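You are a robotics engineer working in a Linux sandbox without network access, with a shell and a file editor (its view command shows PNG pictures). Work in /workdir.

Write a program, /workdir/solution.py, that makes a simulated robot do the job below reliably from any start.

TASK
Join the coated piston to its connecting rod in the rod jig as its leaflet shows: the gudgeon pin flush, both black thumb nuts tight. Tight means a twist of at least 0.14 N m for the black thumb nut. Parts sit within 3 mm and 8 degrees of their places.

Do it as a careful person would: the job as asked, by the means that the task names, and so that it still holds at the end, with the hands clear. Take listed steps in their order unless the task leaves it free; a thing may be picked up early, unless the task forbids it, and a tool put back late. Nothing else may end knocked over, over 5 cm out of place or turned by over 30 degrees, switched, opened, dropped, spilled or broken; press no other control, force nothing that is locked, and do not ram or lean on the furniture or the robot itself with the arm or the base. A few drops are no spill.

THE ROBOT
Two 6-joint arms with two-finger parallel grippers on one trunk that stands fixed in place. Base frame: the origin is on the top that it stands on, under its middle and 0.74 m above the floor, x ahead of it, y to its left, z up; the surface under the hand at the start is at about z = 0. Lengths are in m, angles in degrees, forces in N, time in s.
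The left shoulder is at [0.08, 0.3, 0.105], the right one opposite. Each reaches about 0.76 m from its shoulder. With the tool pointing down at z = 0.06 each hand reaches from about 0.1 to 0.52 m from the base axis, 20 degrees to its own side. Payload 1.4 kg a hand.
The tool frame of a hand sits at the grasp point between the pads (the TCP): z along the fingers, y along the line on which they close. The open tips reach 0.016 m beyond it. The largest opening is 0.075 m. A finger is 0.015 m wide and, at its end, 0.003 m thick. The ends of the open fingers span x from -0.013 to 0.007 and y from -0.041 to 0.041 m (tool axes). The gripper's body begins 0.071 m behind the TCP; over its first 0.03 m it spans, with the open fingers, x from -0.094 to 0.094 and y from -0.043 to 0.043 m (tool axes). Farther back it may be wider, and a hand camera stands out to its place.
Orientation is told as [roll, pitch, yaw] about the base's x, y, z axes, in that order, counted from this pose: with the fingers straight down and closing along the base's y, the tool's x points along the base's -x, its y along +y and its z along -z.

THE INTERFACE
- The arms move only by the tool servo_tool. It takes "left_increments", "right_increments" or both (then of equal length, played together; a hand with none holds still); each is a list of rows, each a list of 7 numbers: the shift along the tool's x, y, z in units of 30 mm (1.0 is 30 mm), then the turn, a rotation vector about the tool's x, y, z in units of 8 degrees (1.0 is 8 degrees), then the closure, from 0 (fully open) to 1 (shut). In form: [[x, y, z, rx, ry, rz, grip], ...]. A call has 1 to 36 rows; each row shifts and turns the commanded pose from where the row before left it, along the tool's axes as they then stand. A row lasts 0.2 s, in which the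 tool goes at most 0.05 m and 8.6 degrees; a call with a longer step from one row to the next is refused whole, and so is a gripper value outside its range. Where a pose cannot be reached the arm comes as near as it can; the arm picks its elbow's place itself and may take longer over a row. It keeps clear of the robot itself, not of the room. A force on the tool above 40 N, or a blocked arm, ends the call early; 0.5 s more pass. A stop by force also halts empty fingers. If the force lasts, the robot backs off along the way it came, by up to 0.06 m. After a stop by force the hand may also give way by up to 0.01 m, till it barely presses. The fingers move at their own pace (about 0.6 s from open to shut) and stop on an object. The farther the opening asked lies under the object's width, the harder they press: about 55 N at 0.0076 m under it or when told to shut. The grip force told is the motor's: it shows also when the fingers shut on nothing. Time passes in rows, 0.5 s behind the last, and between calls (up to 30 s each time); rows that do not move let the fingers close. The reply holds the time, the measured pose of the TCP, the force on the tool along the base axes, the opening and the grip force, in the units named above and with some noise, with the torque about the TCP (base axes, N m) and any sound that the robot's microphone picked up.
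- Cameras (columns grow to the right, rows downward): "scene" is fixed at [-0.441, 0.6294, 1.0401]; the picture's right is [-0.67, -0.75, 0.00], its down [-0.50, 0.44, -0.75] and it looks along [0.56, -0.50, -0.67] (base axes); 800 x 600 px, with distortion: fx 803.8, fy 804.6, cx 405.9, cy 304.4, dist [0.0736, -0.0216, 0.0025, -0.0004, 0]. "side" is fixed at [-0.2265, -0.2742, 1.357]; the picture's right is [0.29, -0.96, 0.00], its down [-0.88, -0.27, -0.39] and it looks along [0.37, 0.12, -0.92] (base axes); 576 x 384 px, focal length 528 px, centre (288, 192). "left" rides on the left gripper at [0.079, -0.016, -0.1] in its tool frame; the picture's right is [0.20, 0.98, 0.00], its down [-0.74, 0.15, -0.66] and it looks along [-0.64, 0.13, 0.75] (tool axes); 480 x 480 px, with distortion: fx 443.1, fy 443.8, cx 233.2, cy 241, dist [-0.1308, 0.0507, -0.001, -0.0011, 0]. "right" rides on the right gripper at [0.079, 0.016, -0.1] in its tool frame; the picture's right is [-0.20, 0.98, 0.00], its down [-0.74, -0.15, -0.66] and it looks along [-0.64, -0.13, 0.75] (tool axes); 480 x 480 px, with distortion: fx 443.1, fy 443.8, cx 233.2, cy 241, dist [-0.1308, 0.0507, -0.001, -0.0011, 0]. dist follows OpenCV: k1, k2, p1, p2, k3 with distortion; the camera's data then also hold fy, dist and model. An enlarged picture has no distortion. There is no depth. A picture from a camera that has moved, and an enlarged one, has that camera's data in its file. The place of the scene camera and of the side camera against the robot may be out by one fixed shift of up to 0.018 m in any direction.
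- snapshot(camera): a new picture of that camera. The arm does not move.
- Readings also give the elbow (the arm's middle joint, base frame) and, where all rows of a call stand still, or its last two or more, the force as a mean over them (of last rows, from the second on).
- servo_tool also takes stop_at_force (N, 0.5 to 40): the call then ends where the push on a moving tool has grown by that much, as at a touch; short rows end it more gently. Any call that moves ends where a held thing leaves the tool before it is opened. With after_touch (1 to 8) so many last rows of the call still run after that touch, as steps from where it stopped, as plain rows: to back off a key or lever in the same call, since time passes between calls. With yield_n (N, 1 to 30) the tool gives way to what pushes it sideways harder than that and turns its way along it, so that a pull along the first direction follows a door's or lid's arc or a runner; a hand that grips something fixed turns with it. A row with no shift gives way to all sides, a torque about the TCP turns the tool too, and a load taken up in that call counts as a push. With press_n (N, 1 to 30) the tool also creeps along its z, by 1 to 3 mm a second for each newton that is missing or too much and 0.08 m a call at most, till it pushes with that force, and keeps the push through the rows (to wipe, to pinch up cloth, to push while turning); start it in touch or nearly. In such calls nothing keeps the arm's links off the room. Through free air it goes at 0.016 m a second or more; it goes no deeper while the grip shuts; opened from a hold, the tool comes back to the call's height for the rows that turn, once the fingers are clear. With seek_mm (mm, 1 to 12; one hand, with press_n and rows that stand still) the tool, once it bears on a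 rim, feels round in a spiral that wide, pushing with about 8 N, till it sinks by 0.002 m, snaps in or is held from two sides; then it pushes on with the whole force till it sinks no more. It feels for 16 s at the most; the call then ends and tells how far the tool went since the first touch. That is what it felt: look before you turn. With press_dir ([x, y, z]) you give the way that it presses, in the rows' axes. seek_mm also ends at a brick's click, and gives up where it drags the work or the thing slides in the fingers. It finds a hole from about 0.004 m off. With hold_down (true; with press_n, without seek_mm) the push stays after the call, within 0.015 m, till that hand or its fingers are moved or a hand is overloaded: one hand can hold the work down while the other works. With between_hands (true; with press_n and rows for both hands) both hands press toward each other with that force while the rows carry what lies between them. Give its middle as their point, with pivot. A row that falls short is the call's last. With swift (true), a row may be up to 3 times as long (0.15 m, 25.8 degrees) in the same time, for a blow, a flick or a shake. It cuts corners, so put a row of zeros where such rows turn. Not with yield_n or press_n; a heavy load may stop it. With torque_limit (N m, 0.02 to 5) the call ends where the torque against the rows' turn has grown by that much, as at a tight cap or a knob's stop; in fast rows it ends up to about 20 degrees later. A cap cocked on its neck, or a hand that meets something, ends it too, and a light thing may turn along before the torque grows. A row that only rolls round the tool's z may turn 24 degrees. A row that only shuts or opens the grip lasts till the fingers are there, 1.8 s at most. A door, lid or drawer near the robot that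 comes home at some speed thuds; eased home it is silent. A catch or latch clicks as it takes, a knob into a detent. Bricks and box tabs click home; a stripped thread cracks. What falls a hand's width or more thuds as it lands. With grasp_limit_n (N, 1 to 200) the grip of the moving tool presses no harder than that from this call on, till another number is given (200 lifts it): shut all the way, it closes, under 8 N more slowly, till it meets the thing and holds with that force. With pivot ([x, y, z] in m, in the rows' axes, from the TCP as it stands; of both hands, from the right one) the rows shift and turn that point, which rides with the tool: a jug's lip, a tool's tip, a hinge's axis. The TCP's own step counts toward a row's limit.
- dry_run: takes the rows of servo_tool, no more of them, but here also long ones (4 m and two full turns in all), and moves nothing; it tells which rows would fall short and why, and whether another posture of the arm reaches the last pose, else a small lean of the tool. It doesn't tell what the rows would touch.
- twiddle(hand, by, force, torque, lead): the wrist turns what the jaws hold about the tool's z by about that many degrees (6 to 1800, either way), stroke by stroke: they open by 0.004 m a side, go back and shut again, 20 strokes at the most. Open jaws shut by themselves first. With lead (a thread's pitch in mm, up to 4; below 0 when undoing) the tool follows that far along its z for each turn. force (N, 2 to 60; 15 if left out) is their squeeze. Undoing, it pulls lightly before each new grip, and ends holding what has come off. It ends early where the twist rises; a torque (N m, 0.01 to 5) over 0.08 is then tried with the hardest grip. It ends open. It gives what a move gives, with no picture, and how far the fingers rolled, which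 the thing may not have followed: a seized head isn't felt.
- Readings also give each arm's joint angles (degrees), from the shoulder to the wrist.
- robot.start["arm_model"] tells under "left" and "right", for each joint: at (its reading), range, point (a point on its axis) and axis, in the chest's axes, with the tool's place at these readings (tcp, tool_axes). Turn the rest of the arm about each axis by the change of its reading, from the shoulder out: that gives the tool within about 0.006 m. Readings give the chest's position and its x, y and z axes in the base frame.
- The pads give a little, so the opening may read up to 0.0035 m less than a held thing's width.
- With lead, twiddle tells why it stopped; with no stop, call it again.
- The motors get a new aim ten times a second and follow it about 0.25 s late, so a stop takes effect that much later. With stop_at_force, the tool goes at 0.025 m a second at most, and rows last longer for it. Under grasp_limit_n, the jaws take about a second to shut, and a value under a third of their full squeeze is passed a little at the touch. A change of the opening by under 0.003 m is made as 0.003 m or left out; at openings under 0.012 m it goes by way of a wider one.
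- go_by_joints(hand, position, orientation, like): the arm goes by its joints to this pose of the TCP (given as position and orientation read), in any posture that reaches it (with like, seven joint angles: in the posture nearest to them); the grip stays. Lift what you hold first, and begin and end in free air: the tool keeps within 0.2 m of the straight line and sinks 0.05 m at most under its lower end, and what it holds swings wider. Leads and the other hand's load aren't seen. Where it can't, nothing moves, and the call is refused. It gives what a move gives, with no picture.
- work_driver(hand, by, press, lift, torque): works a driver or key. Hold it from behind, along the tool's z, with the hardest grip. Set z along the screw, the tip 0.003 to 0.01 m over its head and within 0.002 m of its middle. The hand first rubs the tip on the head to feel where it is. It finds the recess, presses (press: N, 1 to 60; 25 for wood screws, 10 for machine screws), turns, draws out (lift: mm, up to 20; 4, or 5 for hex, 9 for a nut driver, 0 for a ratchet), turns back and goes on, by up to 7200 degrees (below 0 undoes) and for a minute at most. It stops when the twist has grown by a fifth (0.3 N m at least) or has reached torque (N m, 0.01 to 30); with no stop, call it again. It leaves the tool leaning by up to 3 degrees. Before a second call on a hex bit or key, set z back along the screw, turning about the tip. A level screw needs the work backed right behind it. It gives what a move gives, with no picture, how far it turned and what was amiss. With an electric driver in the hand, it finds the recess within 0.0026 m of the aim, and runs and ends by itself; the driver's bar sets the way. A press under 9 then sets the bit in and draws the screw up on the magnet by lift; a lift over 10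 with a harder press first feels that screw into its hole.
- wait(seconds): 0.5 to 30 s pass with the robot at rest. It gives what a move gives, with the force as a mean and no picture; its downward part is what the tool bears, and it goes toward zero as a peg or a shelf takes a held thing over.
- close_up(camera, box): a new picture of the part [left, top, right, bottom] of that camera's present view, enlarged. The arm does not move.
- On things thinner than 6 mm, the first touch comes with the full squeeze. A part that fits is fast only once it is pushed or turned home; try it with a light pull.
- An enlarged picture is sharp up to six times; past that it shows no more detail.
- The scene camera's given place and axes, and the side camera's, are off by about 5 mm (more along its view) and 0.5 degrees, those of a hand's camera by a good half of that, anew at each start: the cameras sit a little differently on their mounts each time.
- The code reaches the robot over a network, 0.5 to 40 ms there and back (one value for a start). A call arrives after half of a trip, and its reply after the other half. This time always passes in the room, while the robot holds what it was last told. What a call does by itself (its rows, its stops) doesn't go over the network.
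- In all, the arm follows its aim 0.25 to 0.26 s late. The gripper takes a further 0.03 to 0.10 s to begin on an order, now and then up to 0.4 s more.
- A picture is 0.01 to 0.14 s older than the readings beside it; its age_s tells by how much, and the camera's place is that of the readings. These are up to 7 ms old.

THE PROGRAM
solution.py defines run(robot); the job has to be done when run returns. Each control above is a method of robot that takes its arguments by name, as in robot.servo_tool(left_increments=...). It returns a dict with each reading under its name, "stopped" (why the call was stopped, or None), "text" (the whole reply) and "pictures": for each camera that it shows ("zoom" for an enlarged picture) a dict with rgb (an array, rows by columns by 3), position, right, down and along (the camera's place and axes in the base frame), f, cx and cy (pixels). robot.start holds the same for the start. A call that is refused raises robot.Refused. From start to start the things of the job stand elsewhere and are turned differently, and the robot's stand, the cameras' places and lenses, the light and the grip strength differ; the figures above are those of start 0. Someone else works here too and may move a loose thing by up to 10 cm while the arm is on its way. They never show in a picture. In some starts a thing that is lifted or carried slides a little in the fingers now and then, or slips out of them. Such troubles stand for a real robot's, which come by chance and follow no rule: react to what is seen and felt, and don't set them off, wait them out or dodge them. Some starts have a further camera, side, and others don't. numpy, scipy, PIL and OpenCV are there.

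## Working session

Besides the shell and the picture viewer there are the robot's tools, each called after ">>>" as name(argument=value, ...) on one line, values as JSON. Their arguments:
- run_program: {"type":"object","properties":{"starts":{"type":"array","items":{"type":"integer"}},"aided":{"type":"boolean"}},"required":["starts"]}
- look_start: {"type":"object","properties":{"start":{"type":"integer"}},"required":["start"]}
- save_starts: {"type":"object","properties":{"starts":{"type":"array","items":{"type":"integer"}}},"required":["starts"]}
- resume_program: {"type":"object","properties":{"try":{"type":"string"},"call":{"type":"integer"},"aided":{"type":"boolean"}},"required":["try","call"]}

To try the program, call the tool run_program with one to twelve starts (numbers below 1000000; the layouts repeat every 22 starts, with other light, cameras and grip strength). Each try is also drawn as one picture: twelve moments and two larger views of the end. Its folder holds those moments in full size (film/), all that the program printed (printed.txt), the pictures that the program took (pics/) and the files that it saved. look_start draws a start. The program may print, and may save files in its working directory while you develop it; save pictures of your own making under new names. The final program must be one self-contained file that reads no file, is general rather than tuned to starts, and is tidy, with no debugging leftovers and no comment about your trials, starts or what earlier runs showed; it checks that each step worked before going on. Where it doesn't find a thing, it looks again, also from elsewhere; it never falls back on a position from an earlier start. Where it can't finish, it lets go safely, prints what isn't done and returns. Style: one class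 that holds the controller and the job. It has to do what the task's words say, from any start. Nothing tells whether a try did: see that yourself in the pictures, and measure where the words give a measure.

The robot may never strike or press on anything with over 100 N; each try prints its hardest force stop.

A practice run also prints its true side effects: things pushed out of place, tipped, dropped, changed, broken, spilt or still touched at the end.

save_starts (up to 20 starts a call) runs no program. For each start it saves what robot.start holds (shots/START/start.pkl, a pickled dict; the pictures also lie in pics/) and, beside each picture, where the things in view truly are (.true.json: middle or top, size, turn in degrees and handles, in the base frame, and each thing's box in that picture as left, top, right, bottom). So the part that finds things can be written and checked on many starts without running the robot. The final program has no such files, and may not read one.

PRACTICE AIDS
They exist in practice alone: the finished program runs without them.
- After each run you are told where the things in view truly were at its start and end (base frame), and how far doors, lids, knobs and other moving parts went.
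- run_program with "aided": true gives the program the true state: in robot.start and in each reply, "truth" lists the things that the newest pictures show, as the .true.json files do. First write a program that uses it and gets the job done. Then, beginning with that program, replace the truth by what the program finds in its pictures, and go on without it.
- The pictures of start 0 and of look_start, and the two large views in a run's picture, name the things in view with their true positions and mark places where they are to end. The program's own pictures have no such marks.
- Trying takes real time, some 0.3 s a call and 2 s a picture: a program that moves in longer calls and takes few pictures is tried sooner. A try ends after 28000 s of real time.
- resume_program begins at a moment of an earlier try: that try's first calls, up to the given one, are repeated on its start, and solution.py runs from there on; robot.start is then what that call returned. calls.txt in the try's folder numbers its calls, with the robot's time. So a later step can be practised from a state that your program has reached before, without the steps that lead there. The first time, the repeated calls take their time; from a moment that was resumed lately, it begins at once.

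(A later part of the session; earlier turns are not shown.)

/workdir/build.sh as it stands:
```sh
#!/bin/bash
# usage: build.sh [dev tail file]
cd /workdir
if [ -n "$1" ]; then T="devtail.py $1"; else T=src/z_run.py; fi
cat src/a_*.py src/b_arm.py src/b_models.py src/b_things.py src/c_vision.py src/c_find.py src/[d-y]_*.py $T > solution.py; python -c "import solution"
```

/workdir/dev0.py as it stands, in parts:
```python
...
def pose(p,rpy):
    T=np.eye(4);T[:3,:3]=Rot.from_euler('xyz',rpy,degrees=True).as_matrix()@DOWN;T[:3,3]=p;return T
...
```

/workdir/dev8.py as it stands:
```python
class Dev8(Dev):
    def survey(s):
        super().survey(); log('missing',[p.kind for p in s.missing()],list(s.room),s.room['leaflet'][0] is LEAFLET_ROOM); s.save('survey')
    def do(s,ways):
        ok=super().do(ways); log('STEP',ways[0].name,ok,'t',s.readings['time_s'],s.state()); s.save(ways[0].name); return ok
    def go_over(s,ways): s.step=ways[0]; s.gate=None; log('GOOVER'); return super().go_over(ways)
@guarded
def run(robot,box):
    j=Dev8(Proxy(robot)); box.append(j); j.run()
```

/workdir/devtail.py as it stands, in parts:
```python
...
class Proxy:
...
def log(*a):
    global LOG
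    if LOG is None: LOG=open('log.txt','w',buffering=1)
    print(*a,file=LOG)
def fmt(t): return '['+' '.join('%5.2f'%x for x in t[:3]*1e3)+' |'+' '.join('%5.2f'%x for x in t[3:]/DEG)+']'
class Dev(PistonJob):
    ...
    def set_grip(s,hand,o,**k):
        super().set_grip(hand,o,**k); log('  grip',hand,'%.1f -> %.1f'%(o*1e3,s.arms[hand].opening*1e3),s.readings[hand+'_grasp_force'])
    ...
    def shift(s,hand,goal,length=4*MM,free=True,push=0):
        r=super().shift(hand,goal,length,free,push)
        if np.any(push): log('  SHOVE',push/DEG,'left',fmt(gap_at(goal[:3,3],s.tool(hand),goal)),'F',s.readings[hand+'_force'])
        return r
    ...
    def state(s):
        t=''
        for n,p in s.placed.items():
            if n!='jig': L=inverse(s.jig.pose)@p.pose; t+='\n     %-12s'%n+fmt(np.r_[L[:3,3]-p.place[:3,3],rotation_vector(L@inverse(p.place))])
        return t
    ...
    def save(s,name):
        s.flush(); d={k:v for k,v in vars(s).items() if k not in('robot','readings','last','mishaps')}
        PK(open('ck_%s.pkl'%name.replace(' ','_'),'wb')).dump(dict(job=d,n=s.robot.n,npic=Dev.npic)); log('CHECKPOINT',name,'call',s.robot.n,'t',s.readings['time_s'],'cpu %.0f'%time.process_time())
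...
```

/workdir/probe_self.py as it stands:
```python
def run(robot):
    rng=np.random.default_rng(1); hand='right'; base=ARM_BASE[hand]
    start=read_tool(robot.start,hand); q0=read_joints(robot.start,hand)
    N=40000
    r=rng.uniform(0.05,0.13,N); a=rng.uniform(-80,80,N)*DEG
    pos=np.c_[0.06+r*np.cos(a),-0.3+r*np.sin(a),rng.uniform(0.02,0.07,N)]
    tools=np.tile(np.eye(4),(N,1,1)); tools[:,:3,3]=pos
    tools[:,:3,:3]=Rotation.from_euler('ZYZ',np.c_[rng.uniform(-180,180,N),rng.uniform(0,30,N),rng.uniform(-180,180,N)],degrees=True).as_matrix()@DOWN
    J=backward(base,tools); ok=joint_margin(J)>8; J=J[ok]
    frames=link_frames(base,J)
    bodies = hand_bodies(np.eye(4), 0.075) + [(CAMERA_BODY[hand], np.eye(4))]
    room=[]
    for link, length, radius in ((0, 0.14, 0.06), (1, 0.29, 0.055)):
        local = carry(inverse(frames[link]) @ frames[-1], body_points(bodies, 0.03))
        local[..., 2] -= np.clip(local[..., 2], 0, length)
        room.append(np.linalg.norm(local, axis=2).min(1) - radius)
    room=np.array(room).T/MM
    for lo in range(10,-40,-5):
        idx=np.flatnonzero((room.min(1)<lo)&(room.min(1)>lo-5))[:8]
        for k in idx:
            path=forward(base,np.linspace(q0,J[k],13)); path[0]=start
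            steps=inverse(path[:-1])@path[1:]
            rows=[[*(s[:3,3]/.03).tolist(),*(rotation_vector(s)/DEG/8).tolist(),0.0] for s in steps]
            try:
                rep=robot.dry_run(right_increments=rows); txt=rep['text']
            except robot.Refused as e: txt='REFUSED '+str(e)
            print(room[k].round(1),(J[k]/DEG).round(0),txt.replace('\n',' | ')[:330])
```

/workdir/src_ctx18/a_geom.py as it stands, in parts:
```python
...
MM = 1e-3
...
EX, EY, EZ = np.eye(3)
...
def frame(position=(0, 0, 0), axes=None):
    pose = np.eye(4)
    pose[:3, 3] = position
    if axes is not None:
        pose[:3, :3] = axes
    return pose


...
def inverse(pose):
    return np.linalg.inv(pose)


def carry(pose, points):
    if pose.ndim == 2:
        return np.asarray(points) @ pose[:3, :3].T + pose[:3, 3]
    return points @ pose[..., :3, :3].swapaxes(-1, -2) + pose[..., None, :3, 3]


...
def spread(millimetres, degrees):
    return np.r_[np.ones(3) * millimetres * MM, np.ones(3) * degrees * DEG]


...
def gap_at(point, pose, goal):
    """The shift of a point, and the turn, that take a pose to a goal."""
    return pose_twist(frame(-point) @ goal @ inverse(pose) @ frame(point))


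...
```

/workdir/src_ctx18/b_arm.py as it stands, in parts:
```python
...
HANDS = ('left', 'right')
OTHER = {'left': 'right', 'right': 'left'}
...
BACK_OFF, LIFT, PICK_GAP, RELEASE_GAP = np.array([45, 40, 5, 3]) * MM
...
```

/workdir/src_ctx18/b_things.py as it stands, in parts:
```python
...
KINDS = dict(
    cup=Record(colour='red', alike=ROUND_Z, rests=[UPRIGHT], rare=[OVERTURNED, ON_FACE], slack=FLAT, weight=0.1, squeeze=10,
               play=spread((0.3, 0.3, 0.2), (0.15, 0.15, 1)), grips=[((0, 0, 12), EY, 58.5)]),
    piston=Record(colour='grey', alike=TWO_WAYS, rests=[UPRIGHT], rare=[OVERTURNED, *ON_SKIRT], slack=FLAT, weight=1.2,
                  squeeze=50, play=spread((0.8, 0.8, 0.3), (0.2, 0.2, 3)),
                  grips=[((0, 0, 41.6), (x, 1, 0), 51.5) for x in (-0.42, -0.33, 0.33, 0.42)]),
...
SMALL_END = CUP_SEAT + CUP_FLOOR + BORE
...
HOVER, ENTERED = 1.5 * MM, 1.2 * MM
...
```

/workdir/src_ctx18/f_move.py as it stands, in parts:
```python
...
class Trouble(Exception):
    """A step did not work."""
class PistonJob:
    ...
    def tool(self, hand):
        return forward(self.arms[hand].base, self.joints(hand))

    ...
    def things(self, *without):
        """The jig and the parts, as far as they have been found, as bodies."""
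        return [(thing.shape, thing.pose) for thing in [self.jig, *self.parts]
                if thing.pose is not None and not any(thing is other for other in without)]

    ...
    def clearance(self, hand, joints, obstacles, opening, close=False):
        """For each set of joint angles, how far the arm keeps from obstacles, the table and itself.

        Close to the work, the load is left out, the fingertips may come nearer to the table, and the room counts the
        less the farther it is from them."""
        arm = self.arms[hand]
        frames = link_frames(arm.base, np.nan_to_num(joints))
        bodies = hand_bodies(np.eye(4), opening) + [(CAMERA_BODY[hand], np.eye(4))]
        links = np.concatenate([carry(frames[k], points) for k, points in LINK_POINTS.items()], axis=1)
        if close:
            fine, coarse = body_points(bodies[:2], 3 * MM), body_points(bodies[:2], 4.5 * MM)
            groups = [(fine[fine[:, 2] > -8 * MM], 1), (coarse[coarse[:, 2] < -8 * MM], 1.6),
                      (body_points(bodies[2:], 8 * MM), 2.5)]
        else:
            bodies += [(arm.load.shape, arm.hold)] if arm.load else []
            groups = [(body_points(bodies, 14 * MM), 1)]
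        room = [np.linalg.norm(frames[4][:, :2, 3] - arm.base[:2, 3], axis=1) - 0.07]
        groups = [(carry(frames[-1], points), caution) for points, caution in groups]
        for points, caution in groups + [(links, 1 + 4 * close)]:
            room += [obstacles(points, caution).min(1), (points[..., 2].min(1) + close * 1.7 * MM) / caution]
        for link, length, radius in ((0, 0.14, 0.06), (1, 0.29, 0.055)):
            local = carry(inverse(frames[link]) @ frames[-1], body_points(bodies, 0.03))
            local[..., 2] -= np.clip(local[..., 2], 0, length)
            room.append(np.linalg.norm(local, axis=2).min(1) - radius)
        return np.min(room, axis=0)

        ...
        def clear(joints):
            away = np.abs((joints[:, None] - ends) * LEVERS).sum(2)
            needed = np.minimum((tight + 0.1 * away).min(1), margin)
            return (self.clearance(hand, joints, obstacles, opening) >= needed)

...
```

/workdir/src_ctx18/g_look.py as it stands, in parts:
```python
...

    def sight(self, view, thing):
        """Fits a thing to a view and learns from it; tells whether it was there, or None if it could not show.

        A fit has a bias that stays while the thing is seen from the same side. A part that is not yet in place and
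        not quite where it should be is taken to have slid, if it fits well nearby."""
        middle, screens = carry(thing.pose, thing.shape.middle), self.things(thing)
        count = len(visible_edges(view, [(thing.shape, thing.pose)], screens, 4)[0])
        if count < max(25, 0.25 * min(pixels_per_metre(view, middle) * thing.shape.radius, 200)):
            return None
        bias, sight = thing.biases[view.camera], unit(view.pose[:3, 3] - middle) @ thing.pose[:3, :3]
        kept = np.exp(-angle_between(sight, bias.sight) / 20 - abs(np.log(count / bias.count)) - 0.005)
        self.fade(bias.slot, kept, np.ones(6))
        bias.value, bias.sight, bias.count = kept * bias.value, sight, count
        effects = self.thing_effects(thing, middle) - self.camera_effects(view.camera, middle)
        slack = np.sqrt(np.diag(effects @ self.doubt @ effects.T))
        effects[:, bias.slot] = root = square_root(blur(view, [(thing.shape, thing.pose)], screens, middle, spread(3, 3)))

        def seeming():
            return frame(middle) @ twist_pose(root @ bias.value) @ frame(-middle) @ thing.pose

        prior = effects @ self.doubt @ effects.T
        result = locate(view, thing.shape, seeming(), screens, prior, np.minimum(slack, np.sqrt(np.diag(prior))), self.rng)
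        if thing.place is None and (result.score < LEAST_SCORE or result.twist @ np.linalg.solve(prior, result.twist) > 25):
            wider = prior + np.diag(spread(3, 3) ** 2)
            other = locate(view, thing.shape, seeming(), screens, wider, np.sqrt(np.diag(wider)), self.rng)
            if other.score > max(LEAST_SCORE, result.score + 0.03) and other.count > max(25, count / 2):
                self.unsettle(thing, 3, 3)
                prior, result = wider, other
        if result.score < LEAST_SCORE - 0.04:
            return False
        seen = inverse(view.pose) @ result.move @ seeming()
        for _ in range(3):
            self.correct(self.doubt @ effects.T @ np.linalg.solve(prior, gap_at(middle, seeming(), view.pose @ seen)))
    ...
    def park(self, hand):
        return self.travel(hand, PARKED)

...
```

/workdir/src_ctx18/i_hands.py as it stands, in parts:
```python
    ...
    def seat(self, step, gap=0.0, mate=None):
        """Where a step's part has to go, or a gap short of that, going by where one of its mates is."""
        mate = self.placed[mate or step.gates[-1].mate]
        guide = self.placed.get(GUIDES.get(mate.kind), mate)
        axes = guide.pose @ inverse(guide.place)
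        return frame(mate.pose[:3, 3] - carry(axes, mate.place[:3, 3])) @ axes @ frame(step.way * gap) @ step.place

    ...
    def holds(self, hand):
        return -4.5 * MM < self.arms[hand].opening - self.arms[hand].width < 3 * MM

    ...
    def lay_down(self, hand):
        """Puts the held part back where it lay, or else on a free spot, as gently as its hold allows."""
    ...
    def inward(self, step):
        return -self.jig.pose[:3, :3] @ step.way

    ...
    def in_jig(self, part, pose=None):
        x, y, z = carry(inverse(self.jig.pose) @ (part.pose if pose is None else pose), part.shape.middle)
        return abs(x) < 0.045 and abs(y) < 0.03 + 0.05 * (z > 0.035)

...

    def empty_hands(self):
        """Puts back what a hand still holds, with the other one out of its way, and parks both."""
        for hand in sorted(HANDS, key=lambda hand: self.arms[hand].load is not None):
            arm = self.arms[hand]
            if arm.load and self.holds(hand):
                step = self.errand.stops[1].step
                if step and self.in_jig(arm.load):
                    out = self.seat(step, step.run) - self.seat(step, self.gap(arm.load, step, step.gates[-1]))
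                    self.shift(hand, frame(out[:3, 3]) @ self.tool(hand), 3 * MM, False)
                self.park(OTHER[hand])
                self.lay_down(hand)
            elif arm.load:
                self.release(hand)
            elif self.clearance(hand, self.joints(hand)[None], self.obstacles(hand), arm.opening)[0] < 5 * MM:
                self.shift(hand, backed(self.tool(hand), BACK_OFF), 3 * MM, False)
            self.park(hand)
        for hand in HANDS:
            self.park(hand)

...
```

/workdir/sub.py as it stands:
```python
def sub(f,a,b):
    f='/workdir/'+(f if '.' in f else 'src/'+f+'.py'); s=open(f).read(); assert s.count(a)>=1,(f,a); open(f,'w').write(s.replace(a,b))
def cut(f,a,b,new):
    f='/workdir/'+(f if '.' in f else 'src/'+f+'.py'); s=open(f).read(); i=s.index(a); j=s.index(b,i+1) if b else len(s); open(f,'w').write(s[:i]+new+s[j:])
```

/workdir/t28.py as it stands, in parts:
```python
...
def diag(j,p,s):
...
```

```bash
cd /workdir && cat > e60.py <<'E'
from sub import *
sub('f_move',"""            room.append(np.linalg.norm(local, axis=2).min(1) - radius)
""","""            apart = np.linalg.norm(local, axis=2).min(1) - radius
            room.append(np.maximum(apart, (apart + 7 * MM) / 3) if close else apart)
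""")
sub('f_move',"""        Close to the work, the load is left out, the fingertips may come nearer to the table, and the room counts the
        less the farther it is from them.\"\"\"""","""        Close to the work, the load is left out, the fingertips may come nearer to the table and the hand to its own arm,
        and the room counts the less the farther it is from the fingertips.\"\"\"""")
sub('g_look',"""    def sight(self, view, thing):
""","""    def in_bore(self, thing):
        \"\"\"Tells whether a thing is the pin, still in a hand, with its end in the piston.\"\"\"
        apart = np.linalg.norm(carry(inverse(self.jig.pose), thing.pose[:3, 3]) - SMALL_END * MM * EZ)
        return thing.kind == 'pin' and any(arm.load is thing for arm in self.arms.values()) and apart < 47 * MM

    def sight(self, view, thing):
""")
sub('g_look',"""        not quite where it should be is taken to have slid, if it fits well nearby.\"\"\"
        middle, screens = carry(thing.pose, thing.shape.middle), self.things(thing)
""","""        not quite where it should be is taken to have slid, if it fits well nearby. The bore guides the pin and hides
        most of it, so there only a clear sighting counts.\"\"\"
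        middle, screens, guided = carry(thing.pose, thing.shape.middle), self.things(thing), self.in_bore(thing)
""")
sub('g_look',"if count < max(25, 0.25 * min(","if count < max(25 + 40 * guided, 0.25 * min(")
sub('g_look',"""            wider = prior + np.diag(spread(3, 3) ** 2)
""","""            if guided:
                return None
            wider = prior + np.diag(spread(3, 3) ** 2)
""")
cut('i_hands',"    def empty_hands(self):","            elif arm.load:","""    def draw_out(self, hand):
        \"\"\"Takes the held part back out of the jig, the way it came; tells whether it is clear.

        A pin that sticks in its bore is eased back in and gripped anew, then drawn a little higher or lower.\"\"\"
        arm, part, step = self.arms[hand], self.arms[hand].load, self.errand.stops[1].step
        for rise in (0, 0, 3 * MM, -3 * MM) if step and self.in_jig(part) else ():
            out = self.seat(step, step.run) - self.seat(step, self.gap(part, step, step.gates[-1]))
            self.shift(hand, frame(out[:3, 3] + rise * EZ) @ self.tool(hand), 3 * MM, False)
            if not self.in_bore(part):
                break
            self.shift(hand, frame(3 * HOVER * self.inward(step)) @ self.tool(hand), 3 * MM, False)
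            self.set_grip(hand, arm.width + 2 * RELEASE_GAP)
            self.set_grip(hand, 0, grasp_limit_n=KINDS[part.kind].squeeze)
        return not self.in_bore(part)

    def empty_hands(self):
        \"\"\"Puts back what a hand still holds, with the other one out of its way, and parks both.\"\"\"
        for hand in sorted(HANDS, key=lambda hand: self.arms[hand].load is not None):
            arm = self.arms[hand]
            if arm.load and self.holds(hand) and self.draw_out(hand):
                self.park(OTHER[hand])
                self.lay_down(hand)
""")
E
python e60.py && ./build.sh dev8.py && awk 'length>125' src/*.py; cat devtail.py; grep -n "TROUBLE" -B22 -A25 runs/050_start750473/log.txt | sed -n 1,110p | cut -c1-220
```

```text
import pickle,time,os,sys,traceback,io,glob,json
np.set_printoptions(precision=2,suppress=True,linewidth=180)
ALLMESH=[MAST,PALM,FINGERS[-1],FINGERS[1],*LINKS,*CAMERA_BODY.values(),JIG,*SHAPES.values(),POSTS,BASE_PLATE,LEAFLET,TRAY,FURNITURE,LEAFLET_ZONE,WORK_AREA,LEAFLET_ROOM]
MESHID={id(m):i for i,m in enumerate(ALLMESH)}
class PK(pickle.Pickler):
    def persistent_id(s,o): return MESHID.get(id(o))
class UK(pickle.Unpickler):
    def persistent_load(s,i): return ALLMESH[i]
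class Proxy:
    def __init__(s,r,n=0): s.r=r; s.n=n; s.start=r.start; s.Refused=r.Refused; s.log=[]
    def __getattr__(s,k):
        f=getattr(s.r,k)
        def g(*a,**kw):
            s.n+=1; return f(*a,**kw)
        return g
LOG=None
def log(*a):
    global LOG
    if LOG is None: LOG=open('log.txt','w',buffering=1)
    print(*a,file=LOG)
def fmt(t): return '['+' '.join('%5.2f'%x for x in t[:3]*1e3)+' |'+' '.join('%5.2f'%x for x in t[3:]/DEG)+']'
class Dev(PistonJob):
    npic=0; step=None; gate=None; pulses=[]; keep=True
    def picture(s,camera,around=None,size=None):
        s.flush(); v=super().picture(camera,around,size); Dev.npic+=1; v.n=Dev.npic; s.last=v; v.drawn=[]; return v
    def flush(s):
        v=getattr(s,'last',None)
        if v is None or not Dev.keep: return
        d=dict(png=cv2.imencode('.jpg',v.rgb,[1,97])[1],**{k:getattr(v,k) for k in('focal','centre','size','pose','camera','screens','drawn','n')},things=s.things() if s.jig.pose is not None else [])
        os.makedirs('v',exist_ok=True); PK(open('v/%03d.pkl'%v.n,'wb')).dump(d); s.last=None
    def sight(s,view,thing,*a):
        before=inverse(view.pose)@thing.pose; LAST.clear(); r=super().sight(view,thing,*a)
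        if r is not None:
            f=max(LAST,key=lambda f:f.score); view.drawn.append((thing.kind,r,f.score,thing.shape,inverse(view.pose)@thing.pose if r else inverse(view.pose)@f.move@thing.pose))
            s.marks=getattr(s,'marks','')+' %s%s %.0f/%d %.1f'%('' if r else '!',thing.kind[:3]+'*'*(len(LAST)>1),f.score*100,f.count,np.linalg.norm(f.twist*FINE_WEIGHTS)*1e3)
        return r
    def look_at(s,camera,part,others=()):
        s.marks=''; r=super().look_at(camera,part,others); t=''
        if s.step is not None and np.linalg.norm(part.pose[:3,3]-s.seat(s.step)[:3,3])<.12 and (part.pose[2,3]>.011):
            g=s.gate or s.step.gates[-1]; S=s.seat(s.step,0,g.mate); R=S[:3,:3]@s.step.place[:3,:3].T
            t=-gap_at(carry(part.pose,g.point),part.pose,S); t=fmt(np.r_[R.T@(carry(part.pose,g.point)-carry(S,g.point)),R.T@t[3:]])
        log('  #%d %s'%(Dev.npic,camera[0]),t,s.marks); return r
    def spun(s,hand,part):
        r=super().spun(hand,part); log('  spun #%d'%Dev.npic,r); return r
    def take_bearings(s,hand):
        m=getattr(s,'marks',''); s.marks=''; r=super().take_bearings(hand); log('  bearings #%d'%Dev.npic,hand[0],r,s.marks,'AFTER'+m if '!' in m else ''); s.marks=''; return r
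    def settle(s,hand,goal,point,tol,*o,**k):
        n=s.robot.n; a=gap_at(point,s.tool(hand),goal); r=super().settle(hand,goal,point,tol,*o,**k)
        log('  settle',r,s.robot.n-n,'%.1f ->'%(np.linalg.norm(a*FINE_WEIGHTS)*1e3),fmt(gap_at(point,s.tool(hand),goal)),'F',s.readings[hand+'_force']); return r
    def play(s,hand,aims,**o):
        arm=s.arms[hand]; b=arm.read; c=arm.command; br=arm.breaks.copy(); r=super().play(hand,aims,**o)
        if not r and 'torque_limit' not in o: log('  STOPPED',hand,s.readings['stopped'],[k for k in s.readings if 'reach' in k])
        Dev.pulses.append((hand,b,c,np.array(aims[-4:]),len(aims),arm.read,br,s.readings[hand+'_joint angles'],arm.load and arm.load.kind,s.readings[hand+'_force'],s.readings[hand+'_moment'])); return r
    def set_grip(s,hand,o,**k):
        super().set_grip(hand,o,**k); log('  grip',hand,'%.1f -> %.1f'%(o*1e3,s.arms[hand].opening*1e3),s.readings[hand+'_grasp_force'])
    def pick(s,p):
        s.step=getattr(p.stops[1],'step',None); s.gate=s.step and s.step.gates[0]
        log('PICK',p.part.kind,s.step.name if s.step else 'RELAY',p.hand,'%.1f'%p.rating,'at',p.part.pose[:3,3]*1e3,'tilts',[int(angle_between((st.pose@g)[:3,2],-EZ)) for st,g in zip(p.stops,p.tools)],'tcp',p.tools[1][:3,3]*1e3,'z',p.tools[1][:3,2],'x',p.tools[1][:3,0],'way',s.step and s.step.way,'cpu %.0f'%time.process_time()); return super().pick(p)
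    def post_watcher(s,hand,tools,part,pose,gate):
        s.gate=gate; r=super().post_watcher(hand,tools,part,pose,gate); o=OTHER[hand]
        e=s.jig.pose[:3,:3].T@((s.tool(o)@s.arms[o].mount)[:3,3]-carry(pose,gate.point))
        log(' watcher',r,'az %.0f el %.0f d %.0f'%(np.degrees(np.arctan2(e[1],e[0])),np.degrees(np.arctan2(e[2],np.hypot(*e[:2]))),np.linalg.norm(e)*1e3)); return r
    def thread(s,hand,step,gate,free): log(' thread',gate.mate,gate.contact*1e3); r=super().thread(hand,step,gate,free); log(' through'); return r
    def shift(s,hand,goal,length=4*MM,free=True,push=0):
        r=super().shift(hand,goal,length,free,push)
        if np.any(push): log('  SHOVE',push/DEG,'left',fmt(gap_at(goal[:3,3],s.tool(hand),goal)),'F',s.readings[hand+'_force'])
        return r
    def push(s,hand,part,step,stance):
        log(' PUSH',hand,'gap %.1f'%(s.gap(part,step,PUSH_GATE)*1e3),'z',(s.seat(step)@stance)[:3,2]); s.stance=(hand,step,stance); return super().push(hand,part,step,stance)
    def tap(s,*a): log(' TAP'); super().tap(*a); s.stance=None; log(' pushed')
    def gauge(s,hand,part,step):
        s.marks=''; r=super().gauge(hand,part,step); e=carry(inverse(s.seat(step)),s.last.pose[:3,3]); st=getattr(s,'stance',None)
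        log('  gauge #%d'%Dev.npic,hand[0],r,'ang %.0f'%angle_between(np.abs(e),EY),'y %.2f'%(s.gap(part,step,PUSH_GATE)*step.way[1]*1e3),'level %.2f'%(s.level(*st)*1e3) if st else '',s.marks); return r
    def state(s):
        t=''
        for n,p in s.placed.items():
            if n!='jig': L=inverse(s.jig.pose)@p.pose; t+='\n     %-12s'%n+fmt(np.r_[L[:3,3]-p.place[:3,3],rotation_vector(L@inverse(p.place))])
        return t
    def move_aside(s,parts,plan):
        log('ASIDE of',[p.kind for p in parts]); r=super().move_aside(parts,plan); log('aside',r); return r
    def open_up(s,part,holds,stops):
        t=time.process_time(); r=super().open_up(part,holds,stops); log(' open_up',part.kind,r and '%s %.1f'%(r.hand,r.rating),'room %.1f'%(stops[0].room*1e3),'%.0fs'%(time.process_time()-t)); return r
    def regroup(s,ways): 
        log('REGROUP',ways[0].name)
        try: super().regroup(ways)
        except Exception: log('TROUBLE in regroup',traceback.format_exc()[-400:]); raise
        log('regrouped; missing',[p.kind for p in s.missing()])
    def attempt(s,ways):
        try: super().attempt(ways)
        except Trouble as e: log('TROUBLE',e); raise
        except Exception: log('TROUBLE',traceback.format_exc()); raise
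    def plan_stroke(s,part,step):
        h,t=super().plan_stroke(part,step); s.step=step; s.gate=step.gates[0]; log('STROKE PLAN',h,len(t)*6,'tilt %.0f'%angle_between(t[0,:3,2],-EZ),'q',backward(s.arms[h].base,s.seat(step)@t[[0,len(t)//2,-1]]).ravel()/DEG); return h,t
    def turn_nut(s,hand,tools):
        r=super().turn_nut(hand,tools); log('TURN',r); return r
    def glide(s,hand,path,free=True,push=0,**o):
        r=super().glide(hand,path,free,push,**o)
        if o: R=s.readings; log('  stroke',r,R['stopped'],'q',R[hand+'_joint angles'],'lag',(path[-1]-s.joints(hand))/DEG,'F',R[hand+'_force'],'M',R[hand+'_moment'],'w',R[hand+'_grip_width'],[l for l in R['text'].split('\n') if 'sound' in l.lower() or 'heard' in l.lower()])
        return r
    def identify(s,camera,part,*a):
        FITS.clear(); r=super().identify(camera,part,*a); b=FITS[0]
        log('  ident',part.kind,r,a[0].score,'#%d'%Dev.npic,'score %.2f shown %.2f colour %.2f around %.2f'%(b.score,b.shown,b.colour,b.around),b.pose[:3,3]*1e3); return r
    def save(s,name):
        s.flush(); d={k:v for k,v in vars(s).items() if k not in('robot','readings','last','mishaps')}
        PK(open('ck_%s.pkl'%name.replace(' ','_'),'wb')).dump(dict(job=d,n=s.robot.n,npic=Dev.npic)); log('CHECKPOINT',name,'call',s.robot.n,'t',s.readings['time_s'],'cpu %.0f'%time.process_time())
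    @classmethod
    def load(c,robot,path):
        d=UK(open(path,'rb')).load(); s=c.__new__(c); vars(s).update(d['job']); s.robot=Proxy(robot,d['n']); Dev.npic=d['npic']
        for a in s.arms.values():
            if not hasattr(a,'sag'): a.sag=np.zeros(6); a.sides=np.zeros(6); a.breaks=np.array([BREAKS,BREAKS])
        s.patch(); s.note(robot.start); return s
    def patch(s):
        s.step=s.gate=None
        for a in s.arms.values(): a.failures=[]
        if not hasattr(s.jig,'biases'):
            for t in [s.jig,*s.parts]: t.place=None; t.biases={h: Record(slot=s.allot([1]*6),value=np.zeros(6),sight=EZ,count=1) for h in HANDS}
            for n,p in s.placed.items():
                if n!='jig': p.place=[x[0].place for x in STEPS if x[0].name==n][0]; s.jostle(p,0)
        for n,p in s.placed.items(): p.place=np.eye(4) if n=='jig' else [x[0].place for x in STEPS if x[0].name==n][0]
LAST=[]; _locate=locate
def locate(*a):
    r=_locate(*a); LAST.append(r); return r
FITS=[]; _part_fit=part_fit
def part_fit(*a):
    r=_part_fit(*a); FITS.append(r); return r
def guarded(f):
    def run(robot):
        box=[]
        try: f(robot,box)
        except Exception: log(traceback.format_exc()); print(traceback.format_exc()[-600:])
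        if box: box[0].flush()
        pickle.dump(Dev.pulses,open('pulses.pkl','wb')); print('cpu %.0f'%time.process_time())
    return run
210-  #152 l [-0.32  0.39  4.87 | 0.40 -0.29  1.15]  jig 69/491 0.4 rod 63/526 0.1
211-  #153 r [-0.37  0.25  4.87 | 0.29 -0.28  1.56]  jig 64/573 0.0 cup 71/37 0.2 pis 48/271 0.7 rod 52/325 0.4
212-  settle True 3 4.1 -> [ 0.14 -0.28 -0.14 |-0.41  0.12 -1.44] F [-1.1, 0.9, -1.7]
213-  #154 l [-0.05  0.46  1.07 | 0.59 -0.17  1.38]  jig 68/501 0.3 rod 63/525 0.2
214-  #155 r [ 0.60 -0.19  1.20 | 0.55 -0.18 -0.93]  jig 64/580 0.0 cup 70/37 0.4 pis 58/264 2.5 rod 52/305 0.3
215- through
216-  grip left 67.0 -> 67.2 0.0
217-  #156 l [ 0.99 -1.27  0.49 | 0.05 -0.36  0.00]  jig 63/255 2.5 rod 66/376 3.0
218-  #157 r [ 0.88 -0.48  0.34 |-0.24 -0.30 -1.87]  jig 64/611 0.0 cup 69/42 0.5 pis 56/252 1.0 rod 53/372 1.2
219-  #158 l [ 0.74 -0.35  0.30 |-0.11 -0.21 -1.83]  jig 63/255 0.1 rod 67/374 0.4
220-  #159 r [ 0.76 -0.37  0.30 |-0.21 -0.24 -1.98]  jig 66/605 0.0 cup 68/43 0.5 pis 56/250 0.4 rod 53/369 0.1
221-STEP rod True t 515.8 
222-     cup         [ 0.40 -0.06  0.08 | 0.03  0.06  0.39]
223-     piston      [-0.22  0.50 -0.14 | 0.05  0.03  1.96]
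224-     rod         [ 0.53  0.17  0.16 |-0.16 -0.21 -0.02]
225-CHECKPOINT rod call 376 t 515.8 cpu 84
226- open_up pin right 12.9 room 2.0 16s
227-PICK pin gudgeon pin right 18.0 at [ 151.02 -379.54    8.25] tilts [3, 29] tcp [-5.35 18.    9.27] z [ 0.5   0.   -0.87] x [ 0. -1. -0.] way [0. 1. 0.] cpu 102
228-  grip right 26.0 -> 26.3 0.0
229-  #160 r   pin 55/222 7.8
230-  settle True 1 4.5 -> [ 1.42  0.27 -0.15 | 0.45  0.22  0.29] F [-1.7, 2.1, -0.8]
231-  #161 r   pin 53/216 3.4
232:TROUBLE the pin does not lie as it seemed to
233-REGROUP gudgeon pin
234-regrouped; missing []
235- open_up pin right 12.9 room 2.0 16s
236-PICK pin gudgeon pin right 17.4 at [ 150.32 -379.22    8.18] tilts [7, 29] tcp [-5.35 18.    9.27] z [ 0.5   0.   -0.87] x [ 0. -1. -0.] way [0. 1. 0.] cpu 121
237-  grip right 26.0 -> 26.3 0.0
238-  #162 r   pin 57/223 1.4
239-  settle True 0 1.9 -> [ 1.49 -0.41  1.03 |-0.06 -0.33 -0.05] F [-0.2, -2.1, -1.2]
240-  #163 r   pin 63/231 2.8
241-  settle True 2 2.9 -> [ 0.19  0.07  0.01 |-0.28 -0.16  0.48] F [1.8, -0.5, -2.3]
242-  #164 r   pin 62/224 1.8
243-  settle False 1 1.3 -> [-2.15  0.39 -2.17 |-0.07  1.13 -0.23] F [-2.3, -1.6, -0.1]
244-  settle True 1 3.1 -> [-0.48 -0.19  0.40 |-0.57 -0.07 -0.21] F [0.8, -0.8, -1.4]
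245-  grip right 0.0 -> 15.1 37.9
246-  #165 r   pin 64/202 1.3
247-  #166 r [-0.62 60.20 -2.83 |-1.95  0.29 -0.60]  jig 72/184 1.8 pin 70/95 4.1
248-  bearings #167 l True  jig 57/377 4.4 
249- watcher True az 94 el 11 d 402
250-  #168 r [-0.12 60.59 -2.42 |-1.86  0.19 -0.76]  jig 71/190 0.2 pin 70/96 0.5
251-  #169 l [-0.83 59.91 -2.28 |-0.47  0.21  0.96]  jig 66/869 0.6 cup 56/69 1.2 pis 42/387 8.9 rod 54/60 2.3 pin 81/169 8.7
252-  #170 r [ 0.51 53.85 -0.41 |-0.51 -0.05 -0.08]  jig 54/341 1.6 pin 65/60 2.2
253-  #171 l [ 0.60 54.00 -0.73 |-0.50 -0.06  0.30]  jig 67/877 0.4 cup 61/88 0.4 pis 43/507 1.6 rod 52/77 1.2 pin 78/174 1.2
254-  bearings #172 l True  jig 55/505 4.1 
255- watcher True az 43 el 47 d 300
256-  #173 r [ 0.98 53.62 -0.35 |-0.64 -0.21  0.27]  jig 50/345 0.3 pin 67/57 0.6
257-  #174 l [ 0.52 54.71 -0.81 |-0.02 -0.21  1.28]  jig 61/477 1.7 cup 72/108 3.6 pis 63/457 0.9 pin 62/124 6.6
--
299-  SHOVE [-1.27  0.22  1.13  4.93 -3.09  0.24] left [ 0.02 -1.91 -1.38 |-0.57  0.55  0.52] F [-1.5, 0.1, -0.8]
300-  #197 r [ 1.36 22.92  2.02 | 0.48 -0.62 -1.35]  jig 47/557 0.5 pis 67/164 1.7 rod 49/416 1.4
301-  #198 l [ 1.61 23.06  2.70 | 0.53 -0.77 -1.60]  jig 62/633 0.0 cup 73/111 0.7 pis 61/548 1.1 rod 57/336 0.8 pin 61/40 6.9
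302-  settle False 1 4.5 -> [-1.66 -3.58 -2.60 |-0.52  0.71  1.34] F [0.0, 3.9, 2.1]
303-  SHOVE [-1.27  0.22  1.12  4.97 -3.2   0.26] left [-1.97 -3.09 -2.95 |-1.22  0.93  0.57] F [-1.4, 0.2, -0.9]
304-  settle False 7 4.3 -> [-2.23 -0.27 -3.83 | 0.61  0.51  0.13] F [-3.0, -0.4, -0.2]
305-  #199 r [ 1.14 23.63  3.20 |-0.61 -0.55 -1.12]  jig 45/523 0.6 pis 68/141 1.1 rod 50/433 1.1
306-  #200 l [ 1.02 23.44  3.79 |-0.01 -0.92 -0.15]  jig 61/663 0.4 cup 69/119 1.5 pis 62/531 0.6 rod 58/327 0.6 pin 55/39 6.1
307-  settle False 3 6.1 -> [-2.38 -2.89 -4.61 |-0.39  0.75  0.28] F [-3.2, 0.1, 0.6]
308-  SHOVE [-1.69  0.29  1.49  6.61 -4.22  0.42] left [-2.29 -2.45 -4.89 |-0.82  1.15  0.27] F [-2.4, -0.7, 1.5]
309-  #201 r [ 1.37 23.38  3.59 | 0.88 -1.14 -0.24]  jig 46/531 0.4 pis 68/161 1.0 rod 49/441 0.8
310-  #202 l [ 1.24 23.49  4.02 | 0.81 -0.98 -0.26]  jig 62/639 0.1 cup 68/114 0.8 pis 64/525 0.3 rod 59/341 0.3 pin 55/38 1.2
311-  settle False 3 5.5 -> [-1.74 -3.94 -4.25 |-0.44  0.89  0.29] F [-3.2, 1.3, -0.2]
312-  SHOVE [-1.69  0.29  1.49  6.6  -4.24  0.41] left [-1.45 -3.01 -4.66 |-1.30  1.20  0.28] F [-2.0, -3.4, -0.6]
313-  settle False 1 5.3 -> [-0.30  1.87 -4.90 |-0.68  1.76  0.21] F [-1.9, -3.4, 0.0]
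314-  #203 r [ 1.13 23.17  4.12 | 0.57 -1.73 -0.21]  jig 46/537 0.3 pis 68/159 0.3 rod 51/427 0.4
315-  #204 l [ 1.14 23.24  4.07 | 0.50 -1.60 -0.30]  jig 60/647 0.1 cup 68/116 0.2 pis 63/522 0.2 rod 58/335 0.2 pin 54/36 0.7
316-  settle False 2 6.0 -> [-0.80 -3.74 -5.16 |-0.37  1.54  0.31] F [-2.4, 2.4, 1.0]
317-  SHOVE [-2.11  0.36  1.87  8.2  -5.29  0.52] left [-1.18 -3.47 -5.27 |-0.38  1.52  0.34] F [-3.7, 1.0, 0.0]
318-  settle False 1 4.7 -> [-2.54  0.74 -3.46 |-0.42  1.45  0.15] F [-0.3, 1.0, -0.4]
319-  #205 r [ 1.16 23.15  4.09 | 0.31 -1.50 -0.51]  jig 45/531 0.6 pis 60/163 0.6 rod 50/435 0.3
320-  #206 l [ 2.30 23.11  3.57 |-0.09 -2.45 -0.92]  jig 61/644 0.1 cup 69/118 0.5 pis 63/521 0.7 rod 59/337 0.3 pin* 63/42 9.3
321:TROUBLE the gudgeon pin did not go home
322-REGROUP gudgeon pin
323-  #207 r   !pin* 38/161 22.3
324-  settle True 3 4.3 -> [-1.85 -0.32 -0.38 |-0.53  0.15 -0.10] F [-0.3, 0.7, -0.8]
325-  grip right 22.0 -> 22.1 0.1
326-  #209 r   pin 52/213 13.4
327-  ident pin True 0.5 #211 score 0.60 shown 0.96 colour 0.51 around 0.16 [ 155.48 -376.38   -0.65]
328-regrouped; missing []
329-GOOVER
330-  bearings #212 r True  jig 56/498 1.8 
331- watcher True az -159 el 59 d 310
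332-  bearings #213 l True  jig 51/521 3.1 
333- watcher True az 164 el 40 d 300
334-  bearings #215 l True  jig 51/521 0.3 AFTER jig 51/725 0.4 !cup 14/57 0.8 !pis 6/215 2.8
335-  #216 l [-0.92 -0.10 -0.18 |-0.35 -0.72 -2.57]  jig 50/730 0.2 !cup 14/58 1.5 !pis 6/210 2.0 !rod* 32/377 15.2
336-  bearings #218 r True  jig 55/497 0.4 AFTER jig 52/648 0.6 !cup 21/60 2.1 !pis 5/247 2.0
337-  #219 r [-0.91 -0.10 -0.18 |-0.35 -0.72 -2.56]  jig 55/643 0.4 !cup 23/62 1.3 !pis 6/291 6.6 !rod* 13/381 6.4
338-  bearings #221 l True  jig 51/522 0.2 AFTER jig 50/728 0.1 !cup 14/54 1.0 !pis 7/208 1.5
339-  #222 l [-0.91 -0.10 -0.18 |-0.35 -0.72 -2.56]  jig 52/722 0.2 !cup 13/55 2.2 !pis 8/214 1.1 !rod* 31/362 15.5
340-  bearings #224 r True  jig 56/495 0.4 AFTER jig 55/635 0.0 !cup 22/64 3.5 !pis 5/244 0.1
341-  #225 r [-0.91 -0.10 -0.17 |-0.35 -0.72 -2.56]  jig 55/634 0.5 !cup 25/64 4.9 !pis 5/251 0.6 !rod* 19/395 7.4
342-  bearings #226 r True  jig 55/581 3.1 AFTER jig 55/634 0.5 !cup 25/64 4.9 !pis 5/251 0.6 !rod* 19/395 7.4
343- watcher True az -157 el 57 d 293
344-  bearings #227 l True  jig 53/608 1.3 
345- watcher True az 165 el 46 d 270
346-  bearings #229 l True  jig 54/609 0.5 AFTER jig 57/632 0.6 !cup 20/55 2.5 !pis 8/210 2.3
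347-  #230 l [-0.91 -0.10 -0.18 |-0.35 -0.72 -2.56]  jig 54/633 0.4 !cup 22/56 2.8 !pis 8/204 4.9 !rod* 33/343 15.4
348-  bearings #232 r True  jig 57/584 1.2 AFTER jig 55/666 0.5 !cup 15/53 0.4 !pis 6/224 0.7
349-  #233 r [-0.91 -0.10 -0.18 |-0.35 -0.72 -2.56]  jig 56/671 0.6 !cup 18/51 3.4 !pis 6/245 4.1 !rod* 18/435 8.8
350:TROUBLE the rod does not sit right
351-REGROUP rod
352-  bearings #234 r True  jig 57/406 4.4 AFTER jig 56/671 0.6 !cup 18/51 3.4 !pis 6/245 4.1 !rod* 18/435 8.8
353- watcher True az -178 el 31 d 261
354-  bearings #235 l True  jig 56/436 2.3 
355- watcher True az -177 el 58 d 322
356-  bearings #237 l True  jig 57/434 1.0 AFTER jig 58/567 0.9 !cup 35/78 4.6 !pis 11/276 3.1
357-  #238 l [-0.91 -0.10 -0.18 |-0.36 -0.72 -2.56]  jig 60/565 1.0 !cup 34/79 5.6 !pis 10/286 1.8 !rod* 33/321 11.4
358-  bearings #240 r True  jig 59/393 1.0 AFTER jig 57/483 0.6 !cup 5/71 0.5 !pis 3/190 0.7
359-  #241 r [-13.70 -2.06 -1.13 | 1.52 10.41 -2.48]  jig 57/485 0.1 !cup 6/72 1.9 !pis 3/190 0.1 rod* 41/122 8.1
```

```bash
cd /workdir && cat > dev9.py <<'E'
class Dev9(Dev):
    injected=False; skip=0
    def release(s,hand,back=BACK_OFF):
        if s.in_bore(s.arms[hand].load) and not s.injected:
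            s.injected=True; s.skip=2; raise Trouble('injected')
        return super().release(hand,back)
    def shift(s,hand,goal,length=4*MM,free=True,push=0):
        d=np.linalg.norm((goal-s.tool(hand))[:3,3])
        if s.skip and d>0.02: s.skip-=1; log('  skipped pull'); return False
        r=super().shift(hand,goal,length,free,push)
        if getattr(s,'drawing',0): log('  draw shift %.1f'%(d*1e3),r,'left',fmt(gap_at(goal[:3,3],s.tool(hand),goal)),'F',s.readings[hand+'_force'])
        return r
    def draw_out(s,hand):
        s.drawing=1; r=super().draw_out(hand); s.drawing=0; log('DRAW_OUT',r); return r
    def do(s,ways):
        ok=super().do(ways); log('STEP',ways[0].name,ok,'t',s.readings['time_s'],s.state()); s.save(ways[0].name); return ok and ways[0].kind!='pin'
@guarded
def run(robot,box):
    j=Dev9(Proxy(robot)); box.append(j); j.run()
E
./build.sh dev9.py
```

```text
(no output)
```

>>> run_program(starts=[750473,1071,1075,1080])

```text
start 750473: the program ran to its end; ended at 1160 s after 825 calls; force stops 0; side effects: none; picture: runs/052_start750473/film.png
truly, at the start (base frame, m): 
truly, at the end (base frame, m): 
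At the piston: the piston is not where it was.
At the gudgeon pin: the pin does not lie as it seemed to.
At the gudgeon pin: injected.
Not done: gudgeon pin, lower shell, journal, upper shell, cap, near nut, far nut.
cpu 227

start 1071: the program ran to its end; ended at 1015 s after 740 calls; force stops 0; side effects: none; picture: runs/052_start1071/film.png
truly, at the start (base frame, m): 
truly, at the end (base frame, m): 
At the gudgeon pin: injected.
Not done: gudgeon pin, lower shell, journal, upper shell, cap, near nut, far nut.
cpu 183

start 1075: the program ran to its end; ended at 1146 s after 796 calls; force stops 0; side effects: none; picture: runs/052_start1075/film.png
truly, at the start (base frame, m): 
truly, at the end (base frame, m): 
At the gudgeon pin: the pin is not where it was.
At the gudgeon pin: the pin is not where it was.
At the gudgeon pin: injected.
Not done: gudgeon pin, lower shell, journal, upper shell, cap, near nut, far nut.
cpu 260

start 1080: the program ran to its end; ended at 1189 s after 855 calls; force stops 0; side effects: none; picture: runs/052_start1080/film.png
truly, at the start (base frame, m): 
truly, at the end (base frame, m): 
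At the gudgeon pin: injected.
Not done: gudgeon pin, lower shell, journal, upper shell, cap, near nut, far nut.
cpu 234
```

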